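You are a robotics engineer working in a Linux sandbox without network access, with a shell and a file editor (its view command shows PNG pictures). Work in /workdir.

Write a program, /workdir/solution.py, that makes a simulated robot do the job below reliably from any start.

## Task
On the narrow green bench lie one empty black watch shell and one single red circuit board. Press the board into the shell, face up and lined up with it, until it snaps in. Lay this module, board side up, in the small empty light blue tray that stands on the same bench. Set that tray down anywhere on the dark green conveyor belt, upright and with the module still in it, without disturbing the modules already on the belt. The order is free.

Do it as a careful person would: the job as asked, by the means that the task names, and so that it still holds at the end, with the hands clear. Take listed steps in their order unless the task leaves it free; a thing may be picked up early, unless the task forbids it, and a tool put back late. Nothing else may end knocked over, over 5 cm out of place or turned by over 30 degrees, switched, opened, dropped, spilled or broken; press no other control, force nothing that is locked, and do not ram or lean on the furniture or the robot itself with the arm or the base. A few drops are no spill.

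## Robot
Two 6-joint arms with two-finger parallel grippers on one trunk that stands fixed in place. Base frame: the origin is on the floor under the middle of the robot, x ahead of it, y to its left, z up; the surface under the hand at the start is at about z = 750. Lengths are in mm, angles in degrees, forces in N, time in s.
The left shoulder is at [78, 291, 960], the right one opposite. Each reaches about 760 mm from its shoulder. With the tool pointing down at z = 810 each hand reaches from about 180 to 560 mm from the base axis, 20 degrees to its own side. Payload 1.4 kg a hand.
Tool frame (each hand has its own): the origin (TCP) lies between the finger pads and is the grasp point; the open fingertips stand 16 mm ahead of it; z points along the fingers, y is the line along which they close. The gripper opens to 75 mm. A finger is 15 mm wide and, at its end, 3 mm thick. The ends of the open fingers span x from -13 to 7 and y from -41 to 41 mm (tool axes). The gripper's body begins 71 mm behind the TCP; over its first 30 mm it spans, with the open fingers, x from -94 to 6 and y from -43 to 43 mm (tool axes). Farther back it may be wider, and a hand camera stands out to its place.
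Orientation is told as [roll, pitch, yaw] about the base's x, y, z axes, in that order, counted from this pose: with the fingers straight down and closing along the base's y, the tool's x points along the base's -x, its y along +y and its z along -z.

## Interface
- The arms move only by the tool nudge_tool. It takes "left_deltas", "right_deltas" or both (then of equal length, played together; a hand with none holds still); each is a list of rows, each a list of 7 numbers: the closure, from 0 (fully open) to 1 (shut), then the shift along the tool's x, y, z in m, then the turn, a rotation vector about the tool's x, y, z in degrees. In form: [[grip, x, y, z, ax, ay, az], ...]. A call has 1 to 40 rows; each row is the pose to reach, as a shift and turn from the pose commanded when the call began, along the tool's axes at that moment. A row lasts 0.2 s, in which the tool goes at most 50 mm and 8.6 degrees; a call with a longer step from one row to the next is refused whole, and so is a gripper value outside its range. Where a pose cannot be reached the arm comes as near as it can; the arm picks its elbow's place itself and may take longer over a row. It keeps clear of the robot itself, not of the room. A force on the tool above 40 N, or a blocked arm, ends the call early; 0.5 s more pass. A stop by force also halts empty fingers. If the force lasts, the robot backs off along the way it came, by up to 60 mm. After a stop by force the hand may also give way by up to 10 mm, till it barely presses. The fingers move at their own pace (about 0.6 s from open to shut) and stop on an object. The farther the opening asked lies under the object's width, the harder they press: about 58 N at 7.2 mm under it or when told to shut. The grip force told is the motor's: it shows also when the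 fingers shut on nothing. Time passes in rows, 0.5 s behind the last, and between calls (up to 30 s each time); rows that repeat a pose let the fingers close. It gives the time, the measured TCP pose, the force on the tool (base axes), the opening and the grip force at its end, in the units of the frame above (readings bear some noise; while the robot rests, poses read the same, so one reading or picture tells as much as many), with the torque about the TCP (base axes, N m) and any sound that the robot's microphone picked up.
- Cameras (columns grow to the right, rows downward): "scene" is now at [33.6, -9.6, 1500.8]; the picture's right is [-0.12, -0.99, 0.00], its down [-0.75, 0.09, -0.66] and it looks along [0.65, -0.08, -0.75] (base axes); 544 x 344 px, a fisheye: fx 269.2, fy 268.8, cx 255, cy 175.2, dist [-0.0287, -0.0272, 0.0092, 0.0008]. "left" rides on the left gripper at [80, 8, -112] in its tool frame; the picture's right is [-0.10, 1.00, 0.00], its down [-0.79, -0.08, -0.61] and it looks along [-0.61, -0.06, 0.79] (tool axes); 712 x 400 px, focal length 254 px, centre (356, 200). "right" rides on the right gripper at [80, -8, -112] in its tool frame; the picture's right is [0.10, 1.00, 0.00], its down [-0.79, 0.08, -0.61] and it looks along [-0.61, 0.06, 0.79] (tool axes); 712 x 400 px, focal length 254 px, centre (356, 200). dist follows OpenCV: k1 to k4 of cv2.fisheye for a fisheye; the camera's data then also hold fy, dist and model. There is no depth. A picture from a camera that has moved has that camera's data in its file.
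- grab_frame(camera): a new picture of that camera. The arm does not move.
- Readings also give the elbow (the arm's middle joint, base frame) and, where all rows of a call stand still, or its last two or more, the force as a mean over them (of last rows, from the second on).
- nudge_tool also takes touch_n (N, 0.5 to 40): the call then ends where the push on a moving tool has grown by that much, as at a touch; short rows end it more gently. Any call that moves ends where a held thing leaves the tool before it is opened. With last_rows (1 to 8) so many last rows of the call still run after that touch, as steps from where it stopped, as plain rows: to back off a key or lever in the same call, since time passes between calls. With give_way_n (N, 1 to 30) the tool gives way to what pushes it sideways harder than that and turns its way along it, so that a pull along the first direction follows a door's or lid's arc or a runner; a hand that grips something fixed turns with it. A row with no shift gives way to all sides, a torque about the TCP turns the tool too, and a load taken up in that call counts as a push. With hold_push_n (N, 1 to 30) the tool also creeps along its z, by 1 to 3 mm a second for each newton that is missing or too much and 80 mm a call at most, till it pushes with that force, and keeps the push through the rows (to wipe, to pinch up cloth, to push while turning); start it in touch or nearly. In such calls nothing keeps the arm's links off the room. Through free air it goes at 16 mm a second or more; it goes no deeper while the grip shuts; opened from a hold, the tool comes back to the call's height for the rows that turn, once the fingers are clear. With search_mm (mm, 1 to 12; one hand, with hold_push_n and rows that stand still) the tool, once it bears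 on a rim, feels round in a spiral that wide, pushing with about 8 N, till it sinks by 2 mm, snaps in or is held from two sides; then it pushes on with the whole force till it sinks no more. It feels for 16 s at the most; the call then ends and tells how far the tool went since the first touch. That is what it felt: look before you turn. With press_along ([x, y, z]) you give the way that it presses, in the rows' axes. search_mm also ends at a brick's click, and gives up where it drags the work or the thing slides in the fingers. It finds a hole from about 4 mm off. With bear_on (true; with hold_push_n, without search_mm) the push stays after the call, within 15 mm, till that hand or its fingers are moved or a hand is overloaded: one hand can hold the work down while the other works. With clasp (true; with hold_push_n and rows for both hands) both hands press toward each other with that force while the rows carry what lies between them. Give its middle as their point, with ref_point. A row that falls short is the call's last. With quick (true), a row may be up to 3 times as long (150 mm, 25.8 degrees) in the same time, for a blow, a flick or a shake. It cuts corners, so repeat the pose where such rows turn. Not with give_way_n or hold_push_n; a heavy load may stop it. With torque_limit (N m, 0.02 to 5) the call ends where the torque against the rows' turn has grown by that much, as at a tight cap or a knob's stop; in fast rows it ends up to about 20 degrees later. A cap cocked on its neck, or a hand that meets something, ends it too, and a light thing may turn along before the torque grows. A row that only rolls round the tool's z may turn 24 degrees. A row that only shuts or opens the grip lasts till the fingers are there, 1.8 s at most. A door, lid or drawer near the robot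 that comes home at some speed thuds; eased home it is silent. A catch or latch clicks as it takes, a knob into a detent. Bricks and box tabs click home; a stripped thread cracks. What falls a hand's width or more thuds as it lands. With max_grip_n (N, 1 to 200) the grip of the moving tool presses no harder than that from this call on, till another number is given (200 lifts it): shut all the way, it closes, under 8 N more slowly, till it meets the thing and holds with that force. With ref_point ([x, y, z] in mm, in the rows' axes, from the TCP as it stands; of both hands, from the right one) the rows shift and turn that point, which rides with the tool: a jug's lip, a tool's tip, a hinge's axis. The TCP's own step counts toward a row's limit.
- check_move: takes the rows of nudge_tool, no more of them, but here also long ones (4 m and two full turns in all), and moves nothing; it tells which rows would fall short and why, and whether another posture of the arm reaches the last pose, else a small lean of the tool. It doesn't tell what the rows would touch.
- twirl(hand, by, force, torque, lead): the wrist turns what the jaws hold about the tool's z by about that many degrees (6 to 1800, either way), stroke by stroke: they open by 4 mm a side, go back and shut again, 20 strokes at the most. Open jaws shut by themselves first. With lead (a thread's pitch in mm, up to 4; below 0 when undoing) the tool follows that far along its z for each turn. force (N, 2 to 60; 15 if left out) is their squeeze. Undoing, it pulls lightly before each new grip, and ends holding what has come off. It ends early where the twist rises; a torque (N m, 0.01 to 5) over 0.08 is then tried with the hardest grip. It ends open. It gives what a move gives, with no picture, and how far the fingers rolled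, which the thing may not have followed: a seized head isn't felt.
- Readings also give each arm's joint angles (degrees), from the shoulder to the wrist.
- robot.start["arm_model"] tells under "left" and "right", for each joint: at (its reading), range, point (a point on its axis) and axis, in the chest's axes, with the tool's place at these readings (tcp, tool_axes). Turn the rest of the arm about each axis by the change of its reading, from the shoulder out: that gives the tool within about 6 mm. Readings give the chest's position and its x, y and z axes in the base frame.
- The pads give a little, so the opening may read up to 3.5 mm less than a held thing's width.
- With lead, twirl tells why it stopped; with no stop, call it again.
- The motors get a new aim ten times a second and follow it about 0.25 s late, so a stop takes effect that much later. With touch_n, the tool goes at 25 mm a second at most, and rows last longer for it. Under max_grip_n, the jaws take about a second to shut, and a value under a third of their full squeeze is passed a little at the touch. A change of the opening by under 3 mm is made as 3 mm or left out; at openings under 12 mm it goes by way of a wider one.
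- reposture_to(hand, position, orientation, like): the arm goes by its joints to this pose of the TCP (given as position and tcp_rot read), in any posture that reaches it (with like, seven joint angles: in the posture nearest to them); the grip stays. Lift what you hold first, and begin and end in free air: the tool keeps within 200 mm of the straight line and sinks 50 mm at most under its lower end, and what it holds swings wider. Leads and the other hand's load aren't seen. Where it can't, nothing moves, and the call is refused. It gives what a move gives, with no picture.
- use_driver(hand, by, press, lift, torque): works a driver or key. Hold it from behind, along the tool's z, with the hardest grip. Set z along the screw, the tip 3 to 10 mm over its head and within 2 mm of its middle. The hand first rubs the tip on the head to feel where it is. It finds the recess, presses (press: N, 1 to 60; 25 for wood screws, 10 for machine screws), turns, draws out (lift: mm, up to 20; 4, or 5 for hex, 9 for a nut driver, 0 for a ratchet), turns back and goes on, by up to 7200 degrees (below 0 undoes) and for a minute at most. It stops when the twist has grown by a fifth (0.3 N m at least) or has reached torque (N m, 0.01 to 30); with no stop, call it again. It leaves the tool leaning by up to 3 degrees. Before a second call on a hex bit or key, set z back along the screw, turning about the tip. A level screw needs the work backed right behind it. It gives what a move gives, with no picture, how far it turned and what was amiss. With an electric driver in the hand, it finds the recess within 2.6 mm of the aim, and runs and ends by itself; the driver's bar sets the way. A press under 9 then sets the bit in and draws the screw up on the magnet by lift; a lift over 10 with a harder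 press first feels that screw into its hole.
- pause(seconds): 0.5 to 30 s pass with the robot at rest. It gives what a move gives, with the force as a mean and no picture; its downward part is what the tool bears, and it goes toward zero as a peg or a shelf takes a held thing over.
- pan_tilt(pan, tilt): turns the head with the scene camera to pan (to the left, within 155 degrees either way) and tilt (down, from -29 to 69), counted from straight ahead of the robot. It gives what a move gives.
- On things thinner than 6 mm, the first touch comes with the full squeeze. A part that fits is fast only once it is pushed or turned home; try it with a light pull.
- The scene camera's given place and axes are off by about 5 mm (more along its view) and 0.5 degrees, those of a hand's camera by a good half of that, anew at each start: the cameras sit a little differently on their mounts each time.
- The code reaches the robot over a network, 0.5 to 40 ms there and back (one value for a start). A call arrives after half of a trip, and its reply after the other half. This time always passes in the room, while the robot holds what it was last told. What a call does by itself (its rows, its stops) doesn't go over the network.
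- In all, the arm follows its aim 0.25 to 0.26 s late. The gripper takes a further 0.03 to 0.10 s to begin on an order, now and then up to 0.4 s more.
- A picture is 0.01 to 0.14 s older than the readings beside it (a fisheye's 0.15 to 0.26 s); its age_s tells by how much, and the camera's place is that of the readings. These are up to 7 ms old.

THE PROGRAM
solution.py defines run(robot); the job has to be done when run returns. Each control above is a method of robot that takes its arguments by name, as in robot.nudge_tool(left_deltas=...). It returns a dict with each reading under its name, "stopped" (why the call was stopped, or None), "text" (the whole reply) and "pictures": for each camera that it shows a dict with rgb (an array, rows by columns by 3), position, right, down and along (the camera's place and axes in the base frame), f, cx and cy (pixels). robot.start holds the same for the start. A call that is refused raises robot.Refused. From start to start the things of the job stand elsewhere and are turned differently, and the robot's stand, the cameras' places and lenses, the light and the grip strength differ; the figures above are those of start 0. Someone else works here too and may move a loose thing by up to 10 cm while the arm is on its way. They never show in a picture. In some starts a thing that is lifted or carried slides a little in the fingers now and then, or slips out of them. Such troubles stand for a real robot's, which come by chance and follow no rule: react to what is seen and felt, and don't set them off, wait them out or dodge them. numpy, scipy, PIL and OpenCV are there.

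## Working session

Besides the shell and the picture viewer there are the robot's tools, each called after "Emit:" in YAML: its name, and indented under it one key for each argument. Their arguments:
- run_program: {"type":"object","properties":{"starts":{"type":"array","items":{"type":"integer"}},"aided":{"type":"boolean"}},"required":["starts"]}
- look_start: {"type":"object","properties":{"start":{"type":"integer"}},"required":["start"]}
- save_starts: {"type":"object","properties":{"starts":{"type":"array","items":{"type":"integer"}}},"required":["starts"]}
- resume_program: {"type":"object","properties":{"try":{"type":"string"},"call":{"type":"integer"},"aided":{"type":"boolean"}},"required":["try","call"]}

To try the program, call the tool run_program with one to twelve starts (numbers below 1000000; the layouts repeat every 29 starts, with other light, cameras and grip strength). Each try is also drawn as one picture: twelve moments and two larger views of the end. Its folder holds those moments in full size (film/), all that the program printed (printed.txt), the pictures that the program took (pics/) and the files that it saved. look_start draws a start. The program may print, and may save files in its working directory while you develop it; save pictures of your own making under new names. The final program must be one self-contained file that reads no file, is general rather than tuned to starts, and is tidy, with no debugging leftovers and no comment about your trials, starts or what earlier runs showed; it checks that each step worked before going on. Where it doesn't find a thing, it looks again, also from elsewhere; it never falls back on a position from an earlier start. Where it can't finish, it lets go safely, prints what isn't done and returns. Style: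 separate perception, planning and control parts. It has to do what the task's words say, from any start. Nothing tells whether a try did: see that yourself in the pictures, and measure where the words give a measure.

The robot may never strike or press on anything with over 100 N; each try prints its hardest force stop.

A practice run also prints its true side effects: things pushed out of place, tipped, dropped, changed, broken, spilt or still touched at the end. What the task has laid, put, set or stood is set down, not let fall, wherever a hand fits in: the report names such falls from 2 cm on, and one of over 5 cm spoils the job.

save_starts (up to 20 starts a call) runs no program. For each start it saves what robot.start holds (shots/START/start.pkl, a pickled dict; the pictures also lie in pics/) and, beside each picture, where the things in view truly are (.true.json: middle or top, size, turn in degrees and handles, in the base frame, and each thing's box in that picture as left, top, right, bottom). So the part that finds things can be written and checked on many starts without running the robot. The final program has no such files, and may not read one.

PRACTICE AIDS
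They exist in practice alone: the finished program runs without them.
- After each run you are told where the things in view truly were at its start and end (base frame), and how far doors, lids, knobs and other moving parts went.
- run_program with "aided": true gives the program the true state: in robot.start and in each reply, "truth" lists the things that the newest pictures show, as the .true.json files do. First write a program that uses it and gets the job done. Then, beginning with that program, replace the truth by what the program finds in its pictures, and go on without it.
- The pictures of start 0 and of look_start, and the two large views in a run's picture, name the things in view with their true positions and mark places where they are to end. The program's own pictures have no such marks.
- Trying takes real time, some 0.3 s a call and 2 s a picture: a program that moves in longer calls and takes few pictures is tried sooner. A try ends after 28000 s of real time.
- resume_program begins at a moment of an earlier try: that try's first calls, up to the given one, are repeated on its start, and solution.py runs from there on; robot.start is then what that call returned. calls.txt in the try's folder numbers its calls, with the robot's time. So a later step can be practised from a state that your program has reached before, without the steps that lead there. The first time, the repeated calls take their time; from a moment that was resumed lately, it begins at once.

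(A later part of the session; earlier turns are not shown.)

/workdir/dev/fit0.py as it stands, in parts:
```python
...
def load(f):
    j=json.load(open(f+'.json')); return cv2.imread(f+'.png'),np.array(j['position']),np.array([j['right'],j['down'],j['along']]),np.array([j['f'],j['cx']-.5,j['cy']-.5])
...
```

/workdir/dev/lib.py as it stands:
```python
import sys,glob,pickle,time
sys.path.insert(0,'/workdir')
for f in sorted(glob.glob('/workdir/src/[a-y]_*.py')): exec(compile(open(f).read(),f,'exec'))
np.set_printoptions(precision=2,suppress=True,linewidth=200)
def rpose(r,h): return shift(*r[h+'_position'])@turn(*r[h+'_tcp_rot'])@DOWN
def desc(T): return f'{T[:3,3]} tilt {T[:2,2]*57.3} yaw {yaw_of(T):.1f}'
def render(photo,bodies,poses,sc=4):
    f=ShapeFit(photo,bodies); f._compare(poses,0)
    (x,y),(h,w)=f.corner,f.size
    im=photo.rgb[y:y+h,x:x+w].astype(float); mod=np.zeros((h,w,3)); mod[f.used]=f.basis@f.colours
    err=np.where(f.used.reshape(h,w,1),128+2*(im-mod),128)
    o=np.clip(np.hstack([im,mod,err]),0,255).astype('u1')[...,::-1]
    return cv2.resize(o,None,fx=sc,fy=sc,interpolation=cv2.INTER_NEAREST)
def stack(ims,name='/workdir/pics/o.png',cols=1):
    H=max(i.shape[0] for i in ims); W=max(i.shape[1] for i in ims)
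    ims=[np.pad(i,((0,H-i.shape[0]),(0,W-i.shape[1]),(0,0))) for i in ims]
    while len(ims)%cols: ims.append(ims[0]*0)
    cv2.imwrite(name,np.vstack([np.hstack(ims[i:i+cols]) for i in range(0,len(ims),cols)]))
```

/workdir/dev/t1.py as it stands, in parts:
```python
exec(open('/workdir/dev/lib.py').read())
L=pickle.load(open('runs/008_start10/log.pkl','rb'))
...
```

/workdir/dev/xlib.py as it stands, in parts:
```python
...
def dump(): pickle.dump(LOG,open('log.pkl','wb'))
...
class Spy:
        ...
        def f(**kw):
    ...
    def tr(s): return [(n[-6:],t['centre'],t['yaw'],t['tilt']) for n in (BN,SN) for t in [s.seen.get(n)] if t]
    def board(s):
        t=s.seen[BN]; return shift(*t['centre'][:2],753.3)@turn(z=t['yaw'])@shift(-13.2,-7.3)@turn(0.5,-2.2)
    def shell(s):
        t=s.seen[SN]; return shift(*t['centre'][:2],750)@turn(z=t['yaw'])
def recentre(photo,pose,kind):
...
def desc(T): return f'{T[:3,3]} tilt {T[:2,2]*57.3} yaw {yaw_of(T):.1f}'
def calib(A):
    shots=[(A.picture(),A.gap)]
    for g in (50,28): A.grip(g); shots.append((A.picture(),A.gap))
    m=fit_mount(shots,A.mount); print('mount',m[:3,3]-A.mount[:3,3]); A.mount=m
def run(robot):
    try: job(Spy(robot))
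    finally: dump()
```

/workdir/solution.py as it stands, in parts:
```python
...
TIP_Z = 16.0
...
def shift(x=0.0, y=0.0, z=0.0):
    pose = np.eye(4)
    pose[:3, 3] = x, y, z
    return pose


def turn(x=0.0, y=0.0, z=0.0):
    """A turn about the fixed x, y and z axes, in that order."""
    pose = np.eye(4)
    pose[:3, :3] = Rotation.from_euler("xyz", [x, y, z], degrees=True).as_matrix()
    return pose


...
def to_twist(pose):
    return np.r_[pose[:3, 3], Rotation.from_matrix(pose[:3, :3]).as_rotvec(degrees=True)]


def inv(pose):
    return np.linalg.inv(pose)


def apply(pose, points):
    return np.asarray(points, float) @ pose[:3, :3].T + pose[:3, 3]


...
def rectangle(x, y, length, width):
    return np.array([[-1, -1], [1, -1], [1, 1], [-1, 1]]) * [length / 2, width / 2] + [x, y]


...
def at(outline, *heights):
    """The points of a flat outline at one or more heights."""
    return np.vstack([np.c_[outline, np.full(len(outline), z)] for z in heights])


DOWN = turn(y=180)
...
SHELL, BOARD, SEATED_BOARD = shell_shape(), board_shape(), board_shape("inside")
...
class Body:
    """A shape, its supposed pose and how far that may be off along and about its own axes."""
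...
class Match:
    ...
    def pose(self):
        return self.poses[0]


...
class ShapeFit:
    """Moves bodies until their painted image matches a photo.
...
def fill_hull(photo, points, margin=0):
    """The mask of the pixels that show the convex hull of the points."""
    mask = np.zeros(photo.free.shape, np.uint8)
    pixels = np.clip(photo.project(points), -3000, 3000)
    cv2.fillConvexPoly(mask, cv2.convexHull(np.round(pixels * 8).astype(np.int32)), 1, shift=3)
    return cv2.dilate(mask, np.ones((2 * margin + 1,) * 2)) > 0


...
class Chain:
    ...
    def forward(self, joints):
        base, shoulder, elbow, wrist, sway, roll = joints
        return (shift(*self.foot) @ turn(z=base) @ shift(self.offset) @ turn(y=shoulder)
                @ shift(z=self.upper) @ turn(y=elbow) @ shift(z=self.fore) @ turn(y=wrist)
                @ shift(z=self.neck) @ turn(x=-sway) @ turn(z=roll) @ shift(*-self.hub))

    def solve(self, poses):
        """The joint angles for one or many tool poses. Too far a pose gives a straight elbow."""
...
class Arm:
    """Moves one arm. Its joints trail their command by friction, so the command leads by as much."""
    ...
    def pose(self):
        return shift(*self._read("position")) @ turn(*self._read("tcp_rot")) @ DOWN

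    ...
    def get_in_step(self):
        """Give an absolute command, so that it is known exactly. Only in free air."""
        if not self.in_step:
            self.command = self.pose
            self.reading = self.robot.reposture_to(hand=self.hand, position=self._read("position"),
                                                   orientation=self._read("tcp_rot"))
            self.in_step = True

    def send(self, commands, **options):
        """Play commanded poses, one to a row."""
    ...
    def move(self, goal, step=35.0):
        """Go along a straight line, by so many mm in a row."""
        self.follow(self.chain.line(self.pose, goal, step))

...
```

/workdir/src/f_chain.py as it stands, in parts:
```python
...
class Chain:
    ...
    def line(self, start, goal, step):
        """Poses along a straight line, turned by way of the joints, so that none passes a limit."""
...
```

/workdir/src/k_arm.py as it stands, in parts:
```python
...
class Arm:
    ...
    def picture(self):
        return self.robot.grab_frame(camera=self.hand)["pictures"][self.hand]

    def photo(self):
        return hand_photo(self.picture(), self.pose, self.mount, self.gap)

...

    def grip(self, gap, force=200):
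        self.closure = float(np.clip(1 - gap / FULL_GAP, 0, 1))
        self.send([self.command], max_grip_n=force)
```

Emit:
run_program:
  starts: [10]
  aided: true

```text
start 10: the program ran to its end; ended at 63 s after 91 calls; force stops 0; side effects: none; picture: runs/011_start10/film.png
truly, at the start (base frame, mm): wet-glued watch module middle [329.0, -41.0, 755.0], turned 40.0 degrees; small light blue tray top [377.0, 95.0, 754.0], turned 154.0 degrees; small light blue tray middle [377.0, 95.0, 774.0], turned 154.0 degrees; green conveyor belt middle [716.0, 0.0, 711.0], turned 90.0 degrees; wet-glued red circuit board middle [412.0, -127.0, 754.0], turned 90.0 degrees; red circuit board middle [324.0, -386.0, 792.0], turned 118.0 degrees; red circuit board middle [293.0, -378.0, 779.0], turned 26.0 degrees; red circuit board middle [285.0, -389.0, 786.0], turned 68.0 degrees; red circuit board middle [382.0, -396.0, 782.0], turned 158.0 degrees; red circuit board middle [360.0, -397.0, 786.0], turned 84.0 degrees; red circuit board middle [399.0, -413.0, 801.0], turned 38.0 degrees; red circuit board middle [279.0, -404.0, 794.0], turned -158.0 degrees; red circuit board middle [305.0, -420.0, 789.0], turned 23.0 degrees; red circuit board middle [387.0, -418.0, 785.0], turned -24.0 degrees; red circuit board middle [303.0, -426.0, 786.0], turned -60.0 degrees; red circuit board middle [302.0, -412.0, 783.0], turned -45.0 degrees
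truly, at the end (base frame, mm): wet-glued watch module middle [329.0, -41.0, 755.0], turned 40.0 degrees; small light blue tray top [377.0, 100.0, 754.0], turned 154.0 degrees; small light blue tray middle [377.0, 100.0, 774.0], turned 154.0 degrees; green conveyor belt middle [716.0, 0.0, 711.0], turned 90.0 degrees; wet-glued red circuit board middle [337.0, -25.0, 762.0], turned 41.0 degrees; black tweezers middle [350.0, 550.0, 755.0], turned 90.0 degrees; fitted red circuit board middle [619.0, 223.0, 752.0], turned -94.0 degrees; red circuit board middle [360.0, -397.0, 786.0], turned 84.0 degrees; red circuit board middle [382.0, -396.0, 782.0], turned 158.0 degrees; red circuit board middle [279.0, -404.0, 794.0], turned -158.0 degrees; red circuit board middle [442.0, -410.0, 782.0], turned 144.0 degrees; red circuit board middle [399.0, -413.0, 801.0], turned 38.0 degrees; red circuit board middle [387.0, -418.0, 785.0], turned -24.0 degrees; red circuit board middle [303.0, -426.0, 786.0], turned -60.0 degrees; red circuit board middle [358.0, -444.0, 789.0], turned -180.0 degrees; red circuit board middle [483.0, -429.0, 790.0], turned 45.0 degrees
0.3  -0.22] H [ 2.22 -0.04 -2.08 -1.3  -1.76 -0.41] [3.8 3.7 4. ] [(' board', [336.0, -25.0, 762.0], 41.0, 1), ('module', [329.0, -41.0, 755.0], 40.0, 0)]
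  h 0 err [ -1.8   -0.85 -10.41   0.55  -0.36   0.22]
in rel [ 2.2  -0.43 13.1  -1.48  4.82  0.36] 0.62 [(' board', [336.0, -25.0, 762.0], 41.0, 5), ('module', [329.0, -41.0, 755.0], 40.0, 0)]
rel rel [ 2.02 -0.41 11.11 -0.72 -2.    0.56] 0.62 [(' board', [336.0, -25.0, 762.0], 41.0, 5), ('module', [329.0, -41.0, 755.0], 40.0, 0)]
up rel [ 1.93 -0.39 11.02 -1.16 -4.    0.41] 0.61 [(' board', [336.0, -25.0, 762.0], 41.0, 5), ('module', [329.0, -41.0, 755.0], 40.0, 0)]
pre rel [ 1.59 -0.29 10.6  -1.4  -4.65 -0.4 ] 0.37 [(' board', [336.0, -25.0, 762.0], 41.0, 5), ('module', [329.0, -41.0, 755.0], 40.0, 0)]
pre rel [ 1.18 -0.69 11.53 -0.63 -3.43  0.01] 0.39 [(' board', [336.0, -25.0, 762.0], 41.0, 5), ('module', [329.0, -41.0, 755.0], 40.0, 0)]
tip [  1.01   0.47 -12.61  -0.07   0.07  -0.16] [-2.4 -3.2  4.2]
tip 3 [  1.     0.47 -12.31   0.03   0.07  -0.16] [-1.9 -2.9  6.1] [(' board', [336.0, -25.0, 762.0], 41.0, 5), ('module', [329.0, -41.0, 755.0], 40.0, 0)]
tip 6 [  0.93   0.4  -12.22   0.03  -0.03  -0.16] [0.3 0.3 7.3] [(' board', [336.0, -25.0, 762.0], 41.0, 5), ('module', [329.0, -41.0, 755.0], 40.0, 0)]
tip 9 [  1.13   0.31 -12.11   0.03   0.07  -0.16] [-1.2 -1.7  8.7] [(' board', [336.0, -25.0, 762.0], 41.0, 5), ('module', [329.0, -41.0, 755.0], 40.0, 0)]
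tip 12 [  1.05   0.24 -11.92   0.03   0.07  -0.16] [-2.6 -2.3  9.4] [(' board', [336.0, -25.0, 762.0], 41.0, 5), ('module', [329.0, -41.0, 755.0], 40.0, 0)]
tip 15 [  1.05   0.38 -11.81   0.03   0.07  -0.16] [-2.  -2.6 11.1] [(' board', [336.0, -25.0, 762.0], 41.0, 5), ('module', [329.0, -41.0, 755.0], 40.0, 0)]
tip 18 [  0.94  -0.11 -11.72   0.02  -0.04  -0.06] [-0.5 -1.1 11.1] [(' board', [336.0, -25.0, 762.0], 41.0, 5), ('module', [329.0, -41.0, 755.0], 40.0, 0)]
tip 21 [  0.75   0.26 -11.32   0.02   0.06  -0.06] [-2.6 -1.8 13.7] [(' board', [336.0, -25.0, 762.0], 41.0, 5), ('module', [329.0, -41.0, 755.0], 40.0, 0)]
tip 24 [-0.7   0.62 -9.16  0.03 -0.13 -0.16] [-3.2 -3.2 12.9] [(' board', [336.0, -25.0, 761.0], 41.0, 10), ('module', [329.0, -41.0, 754.0], 40.0, 0)]
post rel [ 1.41 -0.89 11.91 -0.44 -4.3   0.07] 0.44 [(' board', [336.0, -26.0, 762.0], 41.0, 10), ('module', [329.0, -41.0, 755.0], 40.0, 0)]
post rel [ 2.3  -0.74  9.78 -0.98 -8.04  0.54] 0.54 [(' board', [337.0, -25.0, 762.0], 41.0, 3), ('module', [329.0, -41.0, 755.0], 40.0, 0)]
```

```bash
cd /workdir; cat $(ls -d runs/* | tail -1)/printed.txt | cut -c1-300
```

```text
mount [ 1.68 -0.16 -5.22]
board [ 419.2  -142.34  752.48] tilt [ 0.49 -0.57] yaw 89.4 0.62 tool err [ -1.69  -1.28 -42.05   0.64  -1.72  -0.58] [-0.3 -0.5  0.7] [(' board', [412.0, -127.0, 754.0], 90.0, 2), ('module', [329.0, -41.0, 755.0], 40.0, 0)]
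  h 14 err [ 0.31  1.2  -0.27 -0.17 -0.12 -0.08]
board [ 419.39 -142.17  752.07] tilt [ 0.83 -0.45] yaw 89.4 0.64 tool err [  0.51   1.55 -14.72   0.19  -0.19  -0.04] [-1.9 -2.6  1.6] [(' board', [412.0, -127.0, 754.0], 90.0, 2), ('module', [329.0, -41.0, 755.0], 40.0, 0)]
  h 6 err [ 0.53  0.59  1.38 -0.11  0.21 -0.04]
board [ 419.87 -142.19  752.01] tilt [ 0.92 -0.54] yaw 89.4 0.71 tool err [ 0.41  1.06 -4.64 -0.04  0.31  0.01] [-5.3 -5.   1.7] [(' board', [412.0, -127.0, 754.0], 90.0, 2), ('module', [329.0, -41.0, 755.0], 40.0, 0)]
  h 2 err [ 0.31 -0.29  0.05 -0.04 -0.09  0.1 ]
board [ 420.31 -142.93  751.94] tilt [ 0.8  -0.52] yaw 89.2 0.65 tool err [-0.48  0.18 -2.05 -0.14 -0.13 -0.18] [-4.9 -2.   3.6] [(' board', [412.0, -127.0, 754.0], 90.0, 2), ('module', [329.0, -41.0, 755.0], 40.0, 0)]
  h 0 err [ 0.14  0.06 -2.13 -0.05 -0.03  0.12]
board [ 420.49 -143.52  752.1 ] tilt [ 0.66 -0.55] yaw 89.0 0.67 tool err [-0.48  0.22 -1.98 -0.19 -0.02 -0.01] [0.6 2.4 2.5] [(' board', [412.0, -127.0, 754.0], 90.0, 2), ('module', [329.0, -41.0, 755.0], 40.0, 0)]
  h -2 err [-0.27  0.14 -3.77 -0.19 -0.02 -0.01]
board [ 420.58 -143.7   751.85] tilt [ 0.66 -0.55] yaw 89.1 0.64 tool err [-0.45  0.19 -2.02 -0.19 -0.02  0.01] [0.5 1.3 5.4] [(' board', [412.0, -127.0, 754.0], 90.0, 2), ('module', [329.0, -41.0, 755.0], 40.0, 0)]
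  h -4 err [-0.26  0.22 -5.82 -0.19 -0.02  0.01]
board [ 420.57 -143.89  751.61] tilt [ 0.57 -0.63] yaw 89.0 0.7 tool err [-0.46  0.18 -2.02 -0.29  0.05 -0.03] [0.2 1.  7.4] [(' board', [412.0, -127.0, 754.0], 90.0, 2), ('module', [329.0, -41.0, 755.0], 40.0, 0)]
  h 1 err [-0.51 -0.03 -1.92  0.01 -0.15 -0.13]
board [ 422.62 -144.48  752.77] tilt [ 0.66 -0.34] yaw 89.2 0.6480072909593876 tool err [ 1.72  0.3  -2.16  0.63 -0.12  0.1 ] 15.8 [(' board', [414.0, -128.0, 754.0], 90.0, 2), ('module', [329.0, -41.0, 755.0], 40.0, 0)]
board [ 421.94 -144.51  770.29] tilt [ 1.06 -0.07] yaw 89.1 0.6100535182237596 tool err [ 1.65  0.3  -1.98  0.66 -0.14  0.15] [(' board', [414.0, -128.0, 771.0], 90.0, 2), ('module', [329.0, -41.0, 755.0], 40.0, 0)]
shell [326.04 -41.   750.52] tilt [1.74 0.44] yaw 39.9 0.18 rel [37.23 -4.39 28.63 -1.9  -1.5  -0.36] H [ 1.68  0.24 -2.02  0.12  0.07 -0.06] [4.4 2.7 4.3] [(' board', [365.0, -6.0, 778.0], 40.0, 2), ('module', [329.0, -41.0, 755.0], 40.0, 0)]
  h 19 err [-1.22  3.59  3.48 -0.46 -0.3  -0.56]
shell [326.91 -41.67 751.17] tilt [1.93 0.51] yaw 40.2 0.26 rel [ 0.47  4.64 14.41  0.36 -0.73  0.21] H [ 1.7   0.22 -2.08  0.    0.37 -0.14] [ 5.5  5.2 -2.1] [(' board', [332.0, -22.0, 765.0], 41.0, 2), ('module', [329.0, -41.0, 755.0], 40.0, 0)]
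  h 16 err [-0.35  0.48 -1.51  0.05  0.03 -0.11]
shell [328.6  -43.84 751.02] tilt [1.9  0.57] yaw 39.6 0.24 rel [ 0.25  3.08 18.11 -0.19  0.36  0.62] H [ 1.6   0.28 -1.8  -0.15 -0.02 -0.15] [ 1.8  2.  -0.3] [(' board', [333.0, -23.0, 768.0], 41.0, 1), ('module', [329.0, -41.0, 755.0], 40.0, 0)]
  h 15 err [-0.12  0.24  1.26 -0.2   0.07  0.18]
shell [328.26 -43.15 751.44] tilt [2.12 0.63] yaw 39.5 0.3 rel [-0.07 -0.24 12.93 -0.01 -0.35 -0.03] H [ 1.7   0.19 -2.11 -0.28  0.21 -0.19] [ 2.5  3.6 -1.7] [(' board', [335.0, -27.0, 763.0], 40.0, 2), ('module', [329.0, -41.0, 755.0], 40.0, 0)]
  h 14 err [ 0.55 -0.33 -0.49 -0.03 -0.04 -0.06]
shell [327.56 -43.98 750.81] tilt [2.32 0.73] yaw 39.5 0.31 rel [ 0.45 -0.22 15.37  0.04 -0.23  0.02] H [ 1.62  0.2  -1.91 -0.23  0.19 -0.16] [-4.5 -4.6  0.3] [(' board', [335.0, -26.0, 765.0], 40.0, 2), ('module', [329.0, -41.0, 755.0], 40.0, 0)]
  h 13 err [-2.98  0.31  0.19 -0.01 -0.24 -0.02]
shell [327.68 -42.57 750.61] tilt [2.31 0.51] yaw 39.8 0.35 rel [ 2.04 -0.21 12.58 -0.24 -0.12 -0.31] H [ 1.67  0.18 -2.03 -0.35  0.21 -0.24] [3.1 2.8 0.4] [(' board', [336.0, -25.0, 762.0], 40.0, 2), ('module', [329.0, -41.0, 755.0], 40.0, 0)]
  h 11 err [-2.01 -0.62 -1.93  0.17 -0.28  0.01]
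shell [327.74 -42.48 750.64] tilt [2.25 0.5 ] yaw 39.8 0.37 rel [ 2.18 -0.35 12.52 -0.04 -0.26  0.04] H [ 1.72  0.17 -2.14 -0.3   0.24 -0.22] [6.4 5.3 0.4] [(' board', [336.0, -25.0, 762.0], 41.0, 2), ('module', [329.0, -41.0, 755.0], 40.0, 0)]
  h 9 err [-1.93  0.28 -2.93  0.09 -0.25 -0.14]
shell [327.09 -41.93 750.05] tilt [2.18 0.47] yaw 39.8 0.35 rel [ 2.2  -0.34 12.36  0.05 -0.19  0.07] H [ 1.72  0.19 -2.09 -0.23  0.25 -0.23] [2.7 1.4 3.2] [(' board', [336.0, -25.0, 762.0], 41.0, 2), ('module', [329.0, -41.0, 755.0], 40.0, 0)]
  h 7 err [-1.97 -0.76 -5.66 -0.02 -0.2  -0.07]
shell [327.28 -41.87 749.93] tilt [2.19 0.45] yaw 39.8 0.39 rel [ 2.15 -0.39 12.62 -0.22 -0.13  0.03] H [ 1.73  0.16 -2.09 -0.47  0.16 -0.29] [5.6 4.6 4.6] [(' board', [336.0, -25.0, 762.0], 41.0, 2), ('module', [329.0, -41.0, 755.0], 40.0, 0)]
  h 5 err [-1.43  0.25 -6.62  0.25 -0.19 -0.12]
shell [326.45 -41.59 749.78] tilt [2.14 0.31] yaw 39.8 0.35 rel [ 2.3  -0.29 12.36 -1.28  1.41  0.1 ] H [ 2.22 -0.1  -2.18 -1.23 -1.48 -0.32] [4.1 2.7 5.2] [(' board', [336.0, -25.0, 762.0], 41.0, 1), ('module', [329.0, -41.0, 755.0], 40.0, 0)]
  h 3 err [-1.86 -2.01 -9.23  0.76 -0.52 -0.13]
shell [327.55 -42.27 749.4 ] tilt [2.19 0.16] yaw 40.1 0.39 rel [ 1.96 -0.88 12.44 -0.92 -0.3  -0.22] H [ 2.22 -0.04 -2.08 -1.3  -1.76 -0.41] [3.8 3.7 4. ] [(' board', [336.0, -25.0, 762.0], 41.0, 1), ('module', [329.0, -41.0, 755.0], 40.0, 0)]
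  h 0 err [ -1.8   -0.85 -10.41   0.55  -0.36   0.22]
in rel [ 2.2  -0.43 13.1  -1.48  4.82  0.36] 0.62 [(' board', [336.0, -25.0, 762.0], 41.0, 5), ('module', [329.0, -41.0, 755.0], 40.0, 0)]
rel rel [ 2.02 -0.41 11.11 -0.72 -2.    0.56] 0.62 [(' board', [336.0, -25.0, 762.0], 41.0, 5), ('module', [329.0, -41.0, 755.0], 40.0, 0)]
up rel [ 1.93 -0.39 11.02 -1.16 -4.    0.41] 0.61 [(' board', [336.0, -25.0, 762.0], 41.0, 5), ('module', [329.0, -41.0, 755.0], 40.0, 0)]
pre rel [ 1.59 -0.29 10.6  -1.4  -4.65 -0.4 ] 0.37 [(' board', [336.0, -25.0, 762.0], 41.0, 5), ('module', [329.0, -41.0, 755.0], 40.0, 0)]
pre rel [ 1.18 -0.69 11.53 -0.63 -3.43  0.01] 0.39 [(' board', [336.0, -25.0, 762.0], 41.0, 5), ('module', [329.0, -41.0, 755.0], 40.0, 0)]
tip [  1.01   0.47 -12.61  -0.07   0.07  -0.16] [-2.4 -3.2  4.2]
tip 3 [  1.     0.47 -12.31   0.03   0.07  -0.16] [-1.9 -2.9  6.1] [(' board', [336.0, -25.0, 762.0], 41.0, 5), ('module', [329.0, -41.0, 755.0], 40.0, 0)]
tip 6 [  0.93   0.4  -12.22   0.03  -0.03  -0.16] [0.3 0.3 7.3] [(' board', [336.0, -25.0, 762.0], 41.0, 5), ('module', [329.0, -41.0, 755.0], 40.0, 0)]
tip 9 [  1.13   0.31 -12.11   0.03   0.07  -0.16] [-1.2 -1.7  8.7] [(' board', [336.0, -25.0, 762.0], 41.0, 5), ('module', [329.0, -41.0, 755.0], 40.0, 0)]
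tip 12 [  1.05   0.24 -11.92   0.03   0.07  -0.16] [-2.6 -2.3  9.4] [(' board', [336.0, -25.0, 762.0], 41.0, 5), ('module', [329.0, -41.0, 755.0], 40.0, 0)]
tip 15 [  1.05   0.38 -11.81   0.03   0.07  -0.16] [-2.  -2.6 11.1] [(' board', [336.0, -25.0, 762.0], 41.0, 5), ('module', [329.0, -41.0, 755.0], 40.0, 0)]
tip 18 [  0.94  -0.11 -11.72   0.02  -0.04  -0.06] [-0.5 -1.1 11.1] [(' board', [336.0, -25.0, 762.0], 41.0, 5), ('module', [329.0, -41.0, 755.0], 40.0, 0)]
tip 21 [  0.75   0.26 -11.32   0.02   0.06  -0.06] [-2.6 -1.8 13.7] [(' board', [336.0, -25.0, 762.0], 41.0, 5), ('module', [329.0, -41.0, 755.0], 40.0, 0)]
tip 24 [-0.7   0.62 -9.16  0.03 -0.13 -0.16] [-3.2 -3.2 12.9] [(' board', [336.0, -25.0, 761.0], 41.0, 10), ('module', [329.0, -41.0, 754.0], 40.0, 0)]
post rel [ 1.41 -0.89 11.91 -0.44 -4.3   0.07] 0.44 [(' board', [336.0, -26.0, 762.0], 41.0, 10), ('module', [329.0, -41.0, 755.0], 40.0, 0)]
post rel [ 2.3  -0.74  9.78 -0.98 -8.04  0.54] 0.54 [(' board', [337.0, -25.0, 762.0], 41.0, 3), ('module', [329.0, -41.0, 755.0], 40.0, 0)]
```

```bash
cd /workdir
cat > dev/e4.py <<'E'
def job(robot):
    A=Arm(robot,'right'); A.get_in_step(); rng=np.random.default_rng(1)
    T0=shift(340,-80,840)@turn(z=20)@DOWN; A.move(T0); data=[]
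    base=A.lag.copy()
    for scale,n in ((1,1),(1,3),(1,6),(.6,1),(.6,4)):
        E=[]
        for k in range(14):
            T=shift(*rng.uniform(-1.5,1.5,3))@T0
            q=A.chain.solve(A.pose); c0=A.chain.solve(A.command); w=A.chain.solve(T); lead=c0-q
            way,share=np.sign(w-q),np.clip(np.abs(w-q)/.12,0,1); lag=base*scale
            l2=lead+share*(way*np.clip(way*lead,lag,2.5*base)-lead)
            A.send([A.chain.forward(c0+(w+l2-c0)*(i+1)/n) for i in range(n)])
            E.append(A.pose[:3,3]-T[:3,3]); data.append((n,q,c0,w+l2,A.chain.solve(A.pose),A.reading['right_joint angles']))
        print(scale,n,'rms',np.sqrt((np.array(E)**2).mean(0)),'max',np.abs(E).max(0))
    pickle.dump(data,open('fr.pkl','wb'))
E
cat src/[a-y]_*.py dev/xlib.py dev/e4.py > solution.py
```

```text
(no output)
```

Emit:
run_program:
  starts: [10,26,3]
  aided: true

```text
start 10: the program ran to its end; ended at 82 s after 72 calls; force stops 0; side effects: none; picture: runs/012_start10/film.png
truly, at the start (base frame, mm): wet-glued watch module middle [329.0, -41.0, 755.0], turned 40.0 degrees; small light blue tray top [377.0, 95.0, 754.0], turned 154.0 degrees; small light blue tray middle [377.0, 95.0, 774.0], turned 154.0 degrees; green conveyor belt middle [716.0, 0.0, 711.0], turned 90.0 degrees; wet-glued red circuit board middle [412.0, -127.0, 754.0], turned 90.0 degrees; red circuit board middle [324.0, -386.0, 792.0], turned 118.0 degrees; red circuit board middle [293.0, -378.0, 779.0], turned 26.0 degrees; red circuit board middle [285.0, -389.0, 786.0], turned 68.0 degrees; red circuit board middle [382.0, -396.0, 782.0], turned 158.0 degrees; red circuit board middle [360.0, -397.0, 786.0], turned 84.0 degrees; red circuit board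 middle [399.0, -413.0, 801.0], turned 38.0 degrees; red circuit board middle [279.0, -404.0, 794.0], turned -158.0 degrees; red circuit board middle [305.0, -420.0, 789.0], turned 23.0 degrees; red circuit board middle [387.0, -418.0, 785.0], turned -24.0 degrees; red circuit board middle [303.0, -426.0, 786.0], turned -60.0 degrees; red circuit board middle [302.0, -412.0, 783.0], turned -45.0 degrees
truly, at the end (base frame, mm): wet-glued watch module middle [333.0, -111.0, 755.0], turned 44.0 degrees; small light blue tray top [377.0, 95.0, 754.0], turned 154.0 degrees; small light blue tray middle [377.0, 95.0, 774.0], turned 154.0 degrees; green conveyor belt middle [716.0, 0.0, 711.0], turned 90.0 degrees; wet-glued red circuit board middle [412.0, -127.0, 754.0], turned 90.0 degrees; fitted red circuit board middle [601.0, -208.0, 758.0], turned 125.0 degrees; black watch module middle [603.0, -223.0, 751.0], turned 125.0 degrees; red circuit board middle [360.0, -397.0, 786.0], turned 84.0 degrees; red circuit board middle [382.0, -396.0, 782.0], turned 158.0 degrees; red circuit board middle [399.0, -413.0, 801.0], turned 38.0 degrees; red circuit board middle [442.0, -410.0, 782.0], turned 144.0 degrees; red circuit board middle [387.0, -418.0, 785.0], turned -24.0 degrees; red circuit board middle [404.0, -440.0, 802.0], turned -41.0 degrees; red circuit board middle [456.0, -435.0, 781.0], turned -132.0 degrees; red circuit board middle [483.0, -429.0, 790.0], turned 45.0 degrees; red circuit board middle [482.0, -425.0, 797.0], turned 30.0 degrees
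1 1 rms [1.17 1.05 1.3 ] max [2.65 1.98 3.31]
1 3 rms [0.94 0.81 1.  ] max [2.06 1.86 2.14]
1 6 rms [1.11 0.9  0.74] max [2.19 1.51 1.99]
0.6 1 rms [1.13 0.88 1.  ] max [2.32 1.87 1.9 ]
0.6 4 rms [1.18 0.9  0.72] max [2.58 1.92 1.55]

start 26: the program ran to its end; ended at 81 s after 72 calls; force stops 0; side effects: none; picture: runs/012_start26/film.png
truly, at the start (base frame, mm): wet-glued watch module middle [371.0, -42.0, 755.0], turned 22.0 degrees; small light blue tray top [382.0, 251.0, 754.0], turned 50.0 degrees; small light blue tray middle [382.0, 251.0, 774.0], turned 50.0 degrees; green conveyor belt middle [715.0, 0.0, 711.0], turned 90.0 degrees; wet-glued red circuit board middle [413.0, -127.0, 754.0], turned 90.0 degrees; red circuit board middle [324.0, -386.0, 792.0], turned 118.0 degrees; red circuit board middle [285.0, -389.0, 786.0], turned 68.0 degrees; red circuit board middle [293.0, -378.0, 779.0], turned 26.0 degrees; red circuit board middle [360.0, -397.0, 786.0], turned 84.0 degrees; red circuit board middle [382.0, -396.0, 782.0], turned 158.0 degrees; red circuit board middle [279.0, -404.0, 794.0], turned -158.0 degrees; red circuit board middle [305.0, -420.0, 789.0], turned 23.0 degrees; red circuit board middle [302.0, -412.0, 783.0], turned -45.0 degrees; red circuit board middle [303.0, -426.0, 786.0], turned -60.0 degrees; red circuit board middle [399.0, -412.0, 801.0], turned 38.0 degrees; red circuit board middle [387.0, -418.0, 785.0], turned -24.0 degrees
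truly, at the end (base frame, mm): wet-glued watch module middle [371.0, -42.0, 755.0], turned 22.0 degrees; small light blue tray top [382.0, 251.0, 754.0], turned 50.0 degrees; small light blue tray middle [382.0, 251.0, 774.0], turned 50.0 degrees; green conveyor belt middle [715.0, 0.0, 711.0], turned 90.0 degrees; wet-glued red circuit board middle [413.0, -127.0, 754.0], turned 90.0 degrees; fitted red circuit board middle [601.0, -207.0, 758.0], turned 125.0 degrees; black watch module middle [603.0, -223.0, 751.0], turned 125.0 degrees; red circuit board middle [285.0, -389.0, 786.0], turned 68.0 degrees; red circuit board middle [483.0, -429.0, 790.0], turned 45.0 degrees; fitted red circuit board middle [619.0, 223.0, 752.0], turned -94.0 degrees; red circuit board middle [482.0, -425.0, 797.0], turned 31.0 degrees; black watch module middle [628.0, 237.0, 751.0], turned -94.0 degrees; red circuit board middle [485.0, -429.0, 787.0], turned -33.0 degrees; small blue board tray middle [379.0, -468.0, 777.0], turned 84.0 degrees; antistatic foam pad middle [379.0, -468.0, 764.0], turned 84.0 degrees; black charger block middle [661.0, 154.0, 1164.0], turned 90.0 degrees
1 1 rms [1.28 1.19 1.57] max [2.38 2.69 2.58]
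1 3 rms [1.21 0.98 1.06] max [2.37 1.72 1.74]
1 6 rms [1.15 0.68 0.94] max [2.62 1.   1.69]
0.6 1 rms [0.97 0.77 1.1 ] max [2.07 1.46 2.3 ]
0.6 4 rms [0.66 0.74 0.84] max [1.36 1.87 2.33]

start 3: the program ran to its end; ended at 83 s after 72 calls; force stops 0; side effects: none; picture: runs/012_start3/film.png
truly, at the start (base frame, mm): wet-glued watch module middle [471.0, -196.0, 755.0], turned 157.0 degrees; small light blue tray top [400.0, 25.0, 754.0], turned 144.0 degrees; small light blue tray middle [400.0, 25.0, 774.0], turned 144.0 degrees; green conveyor belt middle [716.0, -50.0, 711.0], turned 90.0 degrees; red circuit board middle [279.0, -454.0, 794.0], turned -158.0 degrees; red circuit board middle [284.0, -543.0, 796.0], turned 111.0 degrees; red circuit board middle [303.0, -476.0, 786.0], turned -60.0 degrees; red circuit board middle [299.0, -533.0, 786.0], turned 137.0 degrees; red circuit board middle [285.0, -439.0, 786.0], turned 68.0 degrees; red circuit board middle [305.0, -470.0, 789.0], turned 23.0 degrees; red circuit board middle [269.0, -569.0, 781.0], turned -176.0 degrees; red circuit board middle [302.0, -462.0, 783.0], turned -45.0 degrees; red circuit board middle [298.0, -529.0, 780.0], turned 11.0 degrees; red circuit board middle [301.0, -486.0, 775.0], turned -57.0 degrees; red circuit board middle [324.0, -436.0, 792.0], turned 118.0 degrees; red circuit board middle [276.0, -570.0, 776.0], turned -163.0 degrees
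truly, at the end (base frame, mm): wet-glued watch module middle [471.0, -196.0, 755.0], turned 157.0 degrees; small light blue tray top [398.0, 87.0, 754.0], turned 145.0 degrees; small light blue tray middle [398.0, 87.0, 774.0], turned 145.0 degrees; green conveyor belt middle [716.0, -50.0, 711.0], turned 90.0 degrees; wet-glued red circuit board middle [412.0, -177.0, 754.0], turned 90.0 degrees; fitted red circuit board middle [601.0, -258.0, 758.0], turned 125.0 degrees; black watch module middle [603.0, -273.0, 751.0], turned 125.0 degrees; fitted red circuit board middle [619.0, 173.0, 752.0], turned -94.0 degrees; black watch module middle [628.0, 186.0, 751.0], turned -94.0 degrees; black charger block middle [661.0, 104.0, 1164.0], turned 90.0 degrees; black charging puck middle [661.0, 110.0, 1180.0], turned 82.0 degrees; black tweezers middle [350.0, 500.0, 755.0], turned 90.0 degrees; cream plastic jar middle [690.0, 187.0, 1180.0], turned 97.0 degrees; small blue board tray middle [379.0, -518.0, 777.0], turned 83.0 degrees; antistatic foam pad middle [379.0, -518.0, 764.0], turned 84.0 degrees
1 1 rms [1.31 0.9  0.84] max [3.09 2.52 1.96]
1 3 rms [1.33 1.17 1.21] max [2.36 1.79 2.15]
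1 6 rms [0.75 0.68 1.37] max [1.91 0.89 2.93]
0.6 1 rms [1.03 0.88 1.03] max [1.93 1.91 2.44]
0.6 4 rms [1.21 0.94 1.41] max [2.16 2.17 2.49]
```

```bash
cd /workdir; cat > dev/t3.py <<'E'
exec(open('/workdir/dev/lib.py').read())
def plot(xs,ys,cs,lim,size=300,title=''):
    im=np.full((size,size,3),255,'u1'); f=lambda v,l:int((v/l+1)*size/2)
    for g in np.arange(-2,2.1,.25):
        cv2.line(im,(f(g,lim[0]),0),(f(g,lim[0]),size),(220,)*3 if g else (0,0,0)); cv2.line(im,(0,f(g,lim[1])),(size,f(g,lim[1])),(220,)*3 if g else (0,0,0))
    for x,y,c in zip(xs,ys,cs): cv2.circle(im,(f(x,lim[0]),f(-y,lim[1])),2,c,-1)
    cv2.putText(im,title,(3,14),0,.45,(0,0,0)); return im
ims=[]
for s in (10,26,3):
    D=pickle.load(open(f'runs/012_start{s}/fr.pkl','rb'))
    n,q,c0,c1,q1,_=[np.array(x) for x in zip(*D)]
    cs=[(0,0,255) if k==1 else (255,0,0) for k in n]
    for j in range(5): ims.append(plot((c1-q)[:,j],(q1-q)[:,j],cs,(1.3,1.3),300,f's{s} j{j+1} moved vs cmd-q'))
stack(ims,cols=5)
E
python3 dev/t3.py
```

```text
(no output)
```

View /workdir/pics/o.png

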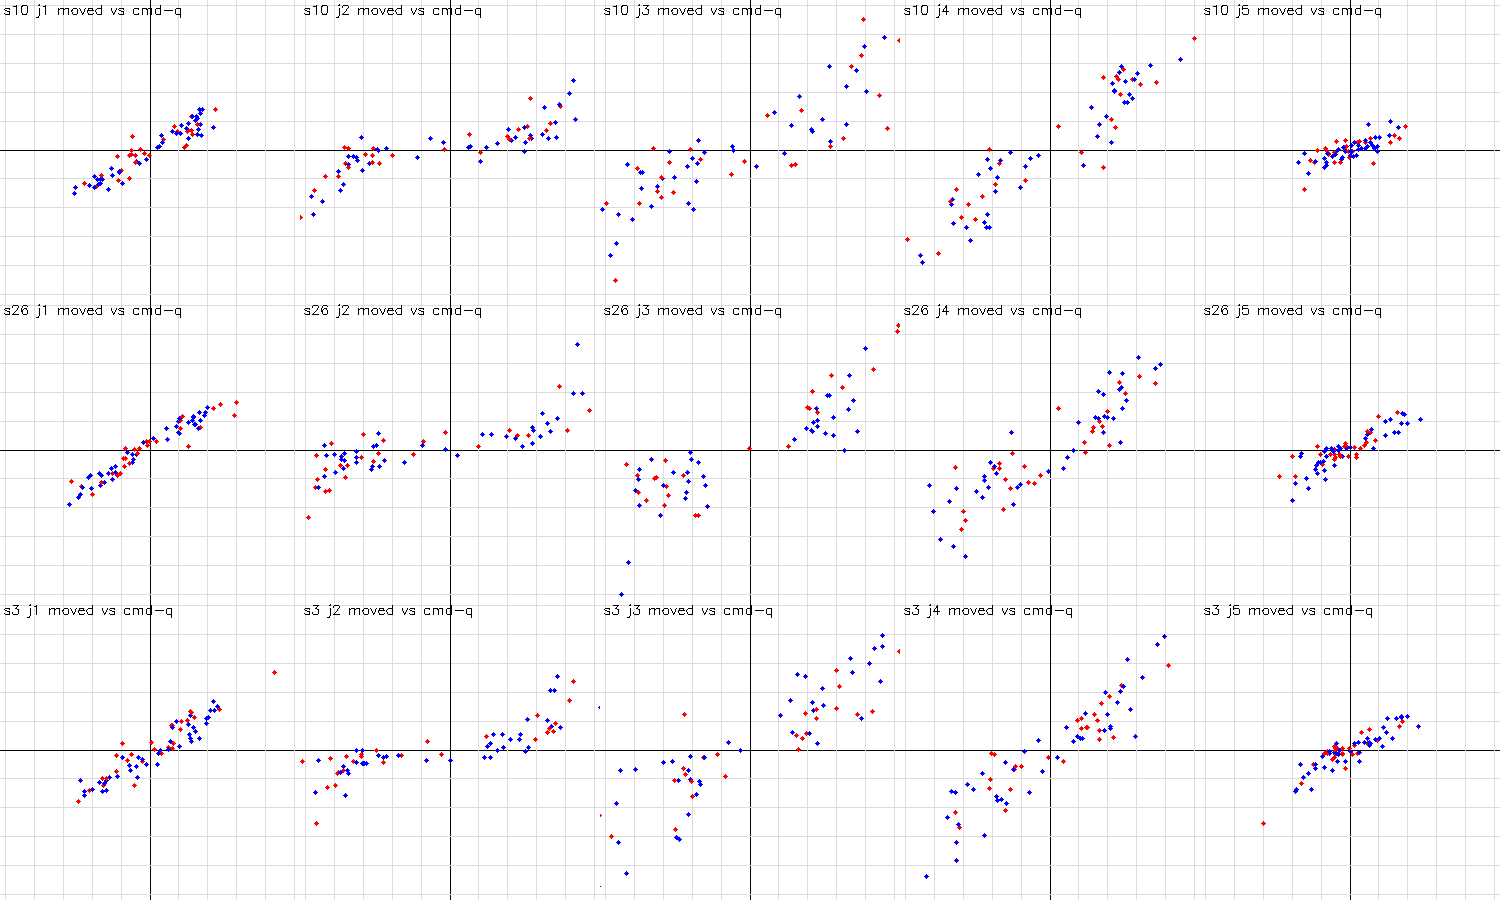

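```bash
cd /workdir; cat > dev/t4.py <<'E'
exec(open('/workdir/dev/lib.py').read())
for s in (10,26,3):
    D=pickle.load(open(f'runs/012_start{s}/fr.pkl','rb'))
    n,q,c0,c1,q1,jr=[np.array(x) for x in zip(*D)]
    jr=jr[:,[0,1,3,4,5,6]]; d=q1-jr*[1,1,1,1,-1,1]; print('ik-reading std',d.std(0))
    for j in range(5):
        cols=[j] if j in(0,4) else [1,2,3]
        X=np.c_[(c1-q)[:,cols],(c1-c0)[:,cols],np.ones(len(q))]; y=(q1-q)[:,j]
        w=np.linalg.lstsq(X,y,rcond=None)[0]; print(s,j+1,w,'res',round((y-X@w).std(),3),round(y.std(),3))
D=pickle.load(open(f'runs/012_start26/fr.pkl','rb'))
for n,q,c0,c1,q1,jr in D[28:50]: print(n,'lead0',(c0-q)[1:4],'dcmd',(c1-c0)[1:4],'moved',(q1-q)[1:4],'lead1',(c1-q1)[1:4])
E
python3 dev/t4.py
```

```text
ik-reading std [0.04 0.05 0.06 0.06 0.04 0.04]
10 1 [ 0.32  0.23 -0.  ] res 0.059 0.212
10 2 [ 0.28  0.07  0.2  -0.09 -0.15 -0.26  0.05] res 0.115 0.232
10 3 [-0.15  0.41 -0.19  0.16  0.23  0.33  0.03] res 0.233 0.533
10 4 [ 0.04  0.15  0.91 -0.07 -0.22 -0.24  0.03] res 0.187 0.533
10 5 [0.28 0.11 0.  ] res 0.062 0.097
ik-reading std [0.04 0.05 0.06 0.05 0.04 0.05]
26 1 [0.53 0.07 0.02] res 0.061 0.237
26 2 [ 0.3  -0.06  0.02 -0.08  0.01 -0.08  0.09] res 0.15 0.277
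26 3 [-0.04  0.62 -0.03  0.06 -0.03  0.12  0.01] res 0.218 0.51
26 4 [ 0.01  0.04  0.74 -0.02 -0.04 -0.09  0.01] res 0.184 0.414
26 5 [ 0.52 -0.03  0.02] res 0.077 0.157
ik-reading std [0.03 0.05 0.06 0.06 0.04 0.04]
3 1 [ 0.47  0.15 -0.01] res 0.078 0.244
3 2 [ 0.34  0.06  0.23 -0.05 -0.04 -0.22  0.05] res 0.145 0.285
3 3 [ 0.01  0.61 -0.25  0.03  0.01  0.3   0.03] res 0.221 0.551
3 4 [ 0.07  0.15  1.07 -0.07 -0.18 -0.39 -0.  ] res 0.154 0.433
3 5 [ 0.48  0.08 -0.  ] res 0.073 0.164
6 lead0 [-0.28  0.3   0.01] dcmd [-0.36 -0.85  0.46] moved [ 0.04 -0.37  0.48] lead1 [-0.68 -0.18 -0.01]
6 lead0 [-0.68 -0.18 -0.01] dcmd [-0.24  1.11 -1.03] moved [-0.03  0.16 -0.3 ] lead1 [-0.88  0.78 -0.74]
6 lead0 [-0.88  0.78 -0.74] dcmd [-0.03  0.12 -0.27] moved [-0.09  0.43 -0.53] lead1 [-0.83  0.46 -0.48]
6 lead0 [-0.83  0.46 -0.48] dcmd [-0.26  0.21  0.6 ] moved [-0.23  0.47 -0.16] lead1 [-0.86  0.2   0.28]
6 lead0 [-0.86  0.2   0.28] dcmd [ 1.57 -1.05  0.35] moved [ 0.05 -0.08  0.36] lead1 [ 0.66 -0.77  0.27]
6 lead0 [ 0.66 -0.77  0.27] dcmd [ 0.41 -0.97  0.23] moved [ 0.49 -1.2   0.28] lead1 [ 0.58 -0.54  0.22]
6 lead0 [ 0.58 -0.54  0.22] dcmd [-1.25 -0.01  0.26] moved [-0.14 -0.42  0.29] lead1 [-0.53 -0.13  0.19]
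6 lead0 [-0.53 -0.13  0.19] dcmd [-0.13  1.51 -1.14] moved [ 0.03  1.16 -0.78] lead1 [-0.69  0.22 -0.17]
6 lead0 [-0.69  0.22 -0.17] dcmd [ 0.65 -0.97  0.77] moved [ 0.   -0.31  0.53] lead1 [-0.04 -0.44  0.07]
6 lead0 [-0.04 -0.44  0.07] dcmd [-1.03  1.17 -0.59] moved [-0.05  0.13 -0.11] lead1 [-1.03  0.6  -0.41]
6 lead0 [-1.03  0.6  -0.41] dcmd [-0.11 -0.02 -0.17] moved [-0.33  0.36 -0.42] lead1 [-0.81  0.22 -0.17]
6 lead0 [-0.81  0.22 -0.17] dcmd [ 1.61 -1.    0.79] moved [ 0.32 -0.57  0.66] lead1 [ 0.48 -0.21 -0.03]
6 lead0 [ 0.48 -0.21 -0.03] dcmd [ 0.01 -0.32 -0.28] moved [ 0.11 -0.27 -0.47] lead1 [ 0.38 -0.26  0.16]
6 lead0 [ 0.38 -0.26  0.16] dcmd [-1.19  1.12  0.04] moved [-0.11  0.65 -0.  ] lead1 [-0.7   0.21  0.2 ]
1 lead0 [-0.7   0.21  0.2 ] dcmd [-0.34  0.29 -0.54] moved [-0.35  0.36 -0.33] lead1 [-0.7   0.13 -0.01]
1 lead0 [-0.7   0.13 -0.01] dcmd [ 0.66 -0.71  0.62] moved [ 0.15 -0.22  0.58] lead1 [-0.19 -0.35  0.02]
1 lead0 [-0.19 -0.35  0.02] dcmd [ 0.87 -1.04  0.43] moved [ 0.12 -0.96  0.2 ] lead1 [ 0.56 -0.44  0.25]
1 lead0 [ 0.56 -0.44  0.25] dcmd [0.03 0.77 0.04] moved [0.13 0.03 0.07] lead1 [0.46 0.3  0.23]
1 lead0 [0.46 0.3  0.23] dcmd [ 0.05  0.5  -0.96] moved [ 0.17  0.54 -0.61] lead1 [ 0.35  0.27 -0.12]
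1 lead0 [ 0.35  0.27 -0.12] dcmd [-1.01  0.27 -0.06] moved [-0.1   0.51 -0.28] lead1 [-0.56  0.03  0.1 ]
1 lead0 [-0.56  0.03  0.1 ] dcmd [-0.06 -0.85  0.55] moved [-0.03 -0.24  0.49] lead1 [-0.59 -0.57  0.17]
1 lead0 [-0.59 -0.57  0.17] dcmd [ 0.36 -0.41 -0.3 ] moved [ 0.07 -0.22 -0.29] lead1 [-0.3  -0.76  0.16]
```

```bash
cd /workdir
python3 - <<'E'
s=open('/workdir/src/k_arm.py').read()
s=s.replace('''    def grip(self, gap''','''    def creep(self, down, held, goal):
        """Sink a little, steering a held frame toward a goal with the wrist alone.

        No heavy joint has to turn back for this, so none sticks or jumps.
        """
        joints, now = self.chain.solve(self.pose), self.pose @ held
        sideways = [0, 1, 5]
        slopes = [to_twist(inv(now) @ self.chain.forward(joints + probe) @ held)[sideways]
                  for probe in np.eye(6)[3:]]
        steer = np.linalg.solve(np.array(slopes).T, to_twist(inv(now) @ goal)[sideways])
        first = self.chain.solve(self.command)
        last = self.chain.solve(shift(*-down * goal[:3, 2]) @ self.command)
        last[3:] += np.clip(steer * [0.7, 0.8, 0.8], -0.8, 0.8)
        self.send([self.chain.forward(first + share * (last - first)) for share in (1 / 3, 2 / 3, 1)])

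    def grip(self, gap''')
open('/workdir/src/k_arm.py','w').write(s)
E
cat > dev/e5.py <<'E'
REST=turn(0.5,-2.2)
def masked(ph,B):
    for _,pts,_ in BOARD: ph.free&=~fill_hull(ph,apply(B,pts),1)
    ph.free&=~fill_hull(ph,apply(B,at(rectangle(-6,16,8,12),2)),1)
    ph.free&=~fill_hull(ph,apply(B,at(rectangle(19,1,10,10),1)),1)
    return ph
def job(robot):
    A=Arm(robot,'right'); L=Arm(robot,'left'); L.get_in_step(); L.move(shift(180,480,950)@turn(z=30)@DOWN); A.get_in_step()
    B=robot.board()
    G=inv(REST)@shift(32,1.55,-3.3)@turn(z=8.25)@shift(1.25,0,TIP_Z)@DOWN
    def grasp(B,h): return B@inv(REST)@shift(z=h)@REST@G
    A.move(shift(340,B[1,3],850)@DOWN); A.move(grasp(B,40)); calib(A)
    robot.tag='b'; ph=A.photo(); B=recentre(ph,robot.board(),'b')
    for h in (14,2.5):
        m=ShapeFit(ph,[Body(BOARD,B,(5,5,5,2,2,5))]).run(); B=m.pose; print('board',desc(B),round(m.misfit,2),'tool err',to_twist(inv(G)@inv(B)@A.pose),A.force,robot.tr())
        A.move(grasp(B,h),3); print('  h',h,'err',to_twist(inv(grasp(B,h))@A.pose)); ph=A.photo()
    A.grip(0,20); H=inv(A.pose)@B
    A.move(shift(z=20)@A.pose,8)
    robot.tag='lift'; ph=A.photo(); m=ShapeFit(ph,[Body(BOARD,A.pose@H,(3,3,2,2,2,2))]).run(); B=m.pose; print('board',desc(B),m.misfit,'tool err',to_twist(inv(G)@inv(B)@A.pose),robot.tr())
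    H=inv(A.pose)@B
    S=robot.shell(); A.move(S@shift(34,0,36)@inv(H))
    robot.tag='s'; ph=A.photo(); S=robot.shell(); A.move(S@shift(34,0,35)@inv(H)); ph=A.photo(); S=recentre(ph,S,'s')
    def look(doubt,soft=ShapeFit.NARROW):
        nonlocal S,H,B
        ph=A.photo(); B=ShapeFit(ph,[Body(BOARD,A.pose@H,(1,1,1,1,1,1))]).run((1,0,0)).pose; H=inv(A.pose)@B
        m=ShapeFit(masked(ph,B),[Body(SHELL,S,doubt)]).run(soft); S=m.pose; rel=to_twist(inv(S)@B)
        print('   rel',rel,round(m.misfit,2),'S',desc(S),A.force,robot.tr()); return rel
    look((8,8,8,3,3,8),ShapeFit.WIDE); TIGHT=(2,2,1,.3,.3,1)
    for off in ((1.2,0),(-1.2,0),(0,1.2),(0,-1.2),(.6,0),(-.6,0),(0,0)):
        print('try',off)
        A.move(S@shift(*off,34)@inv(H),10); look(TIGHT,ShapeFit.WIDE); A.move(S@shift(*off,21)@inv(H),3); rel=look(TIGHT,ShapeFit.WIDE)
        for k in range(7):
            A.creep(2,H,S@shift(*off)); rel=look(TIGHT)
        if off!=(0,0): A.move(shift(z=8)@A.pose,2)
    for k in range(4):
        A.creep(2,H,S@shift(*off)); rel=look(TIGHT)
    def both(tag):
        nonlocal S,B
        robot.tag=tag; ph=A.photo(); m=ShapeFit(ph,[Body(SHELL,S,(2,2,1,.3,.3,1)),Body(SEATED_BOARD,B,(2,2,3,3,3,3))]).run(); S,B=m.poses; print(tag,'rel',to_twist(inv(S)@B),round(m.misfit,2),robot.tr())
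    B=A.pose@H; both('in')
    A.grip(28); both('rel')
    A.move(shift(z=22)@A.pose,8); both('up'); A.grip(0,200)
    P=lambda h:S@shift(1.25,0,h+TIP_Z)@DOWN
    A.move(P(24)); both('pre'); A.move(P(13),3); both('pre')
    for f in (5,10,15,20,25,30):
        A.send([A.command]*6,hold_push_n=f); robot.tag='push'; A.picture(); print('tip',f,to_twist(inv(P(0))@A.pose),A.force,robot.tr())
    print(A.reading['text'])
    p=A.pose
    for k in range(12):
        A.send([shift(z=8)@A.command]); print('up',k,(A.pose-p)[:3,3],A.force)
        if (A.pose-p)[2,3]>15: break
    A.command=A.pose; A.in_step=False; A.get_in_step(); A.grip(75); both('post')
    A.move(S@shift(25,0,45)@DOWN); both('post')
E
cat src/[a-y]_*.py dev/xlib.py dev/e5.py > solution.py
```

```text
(no output)
```

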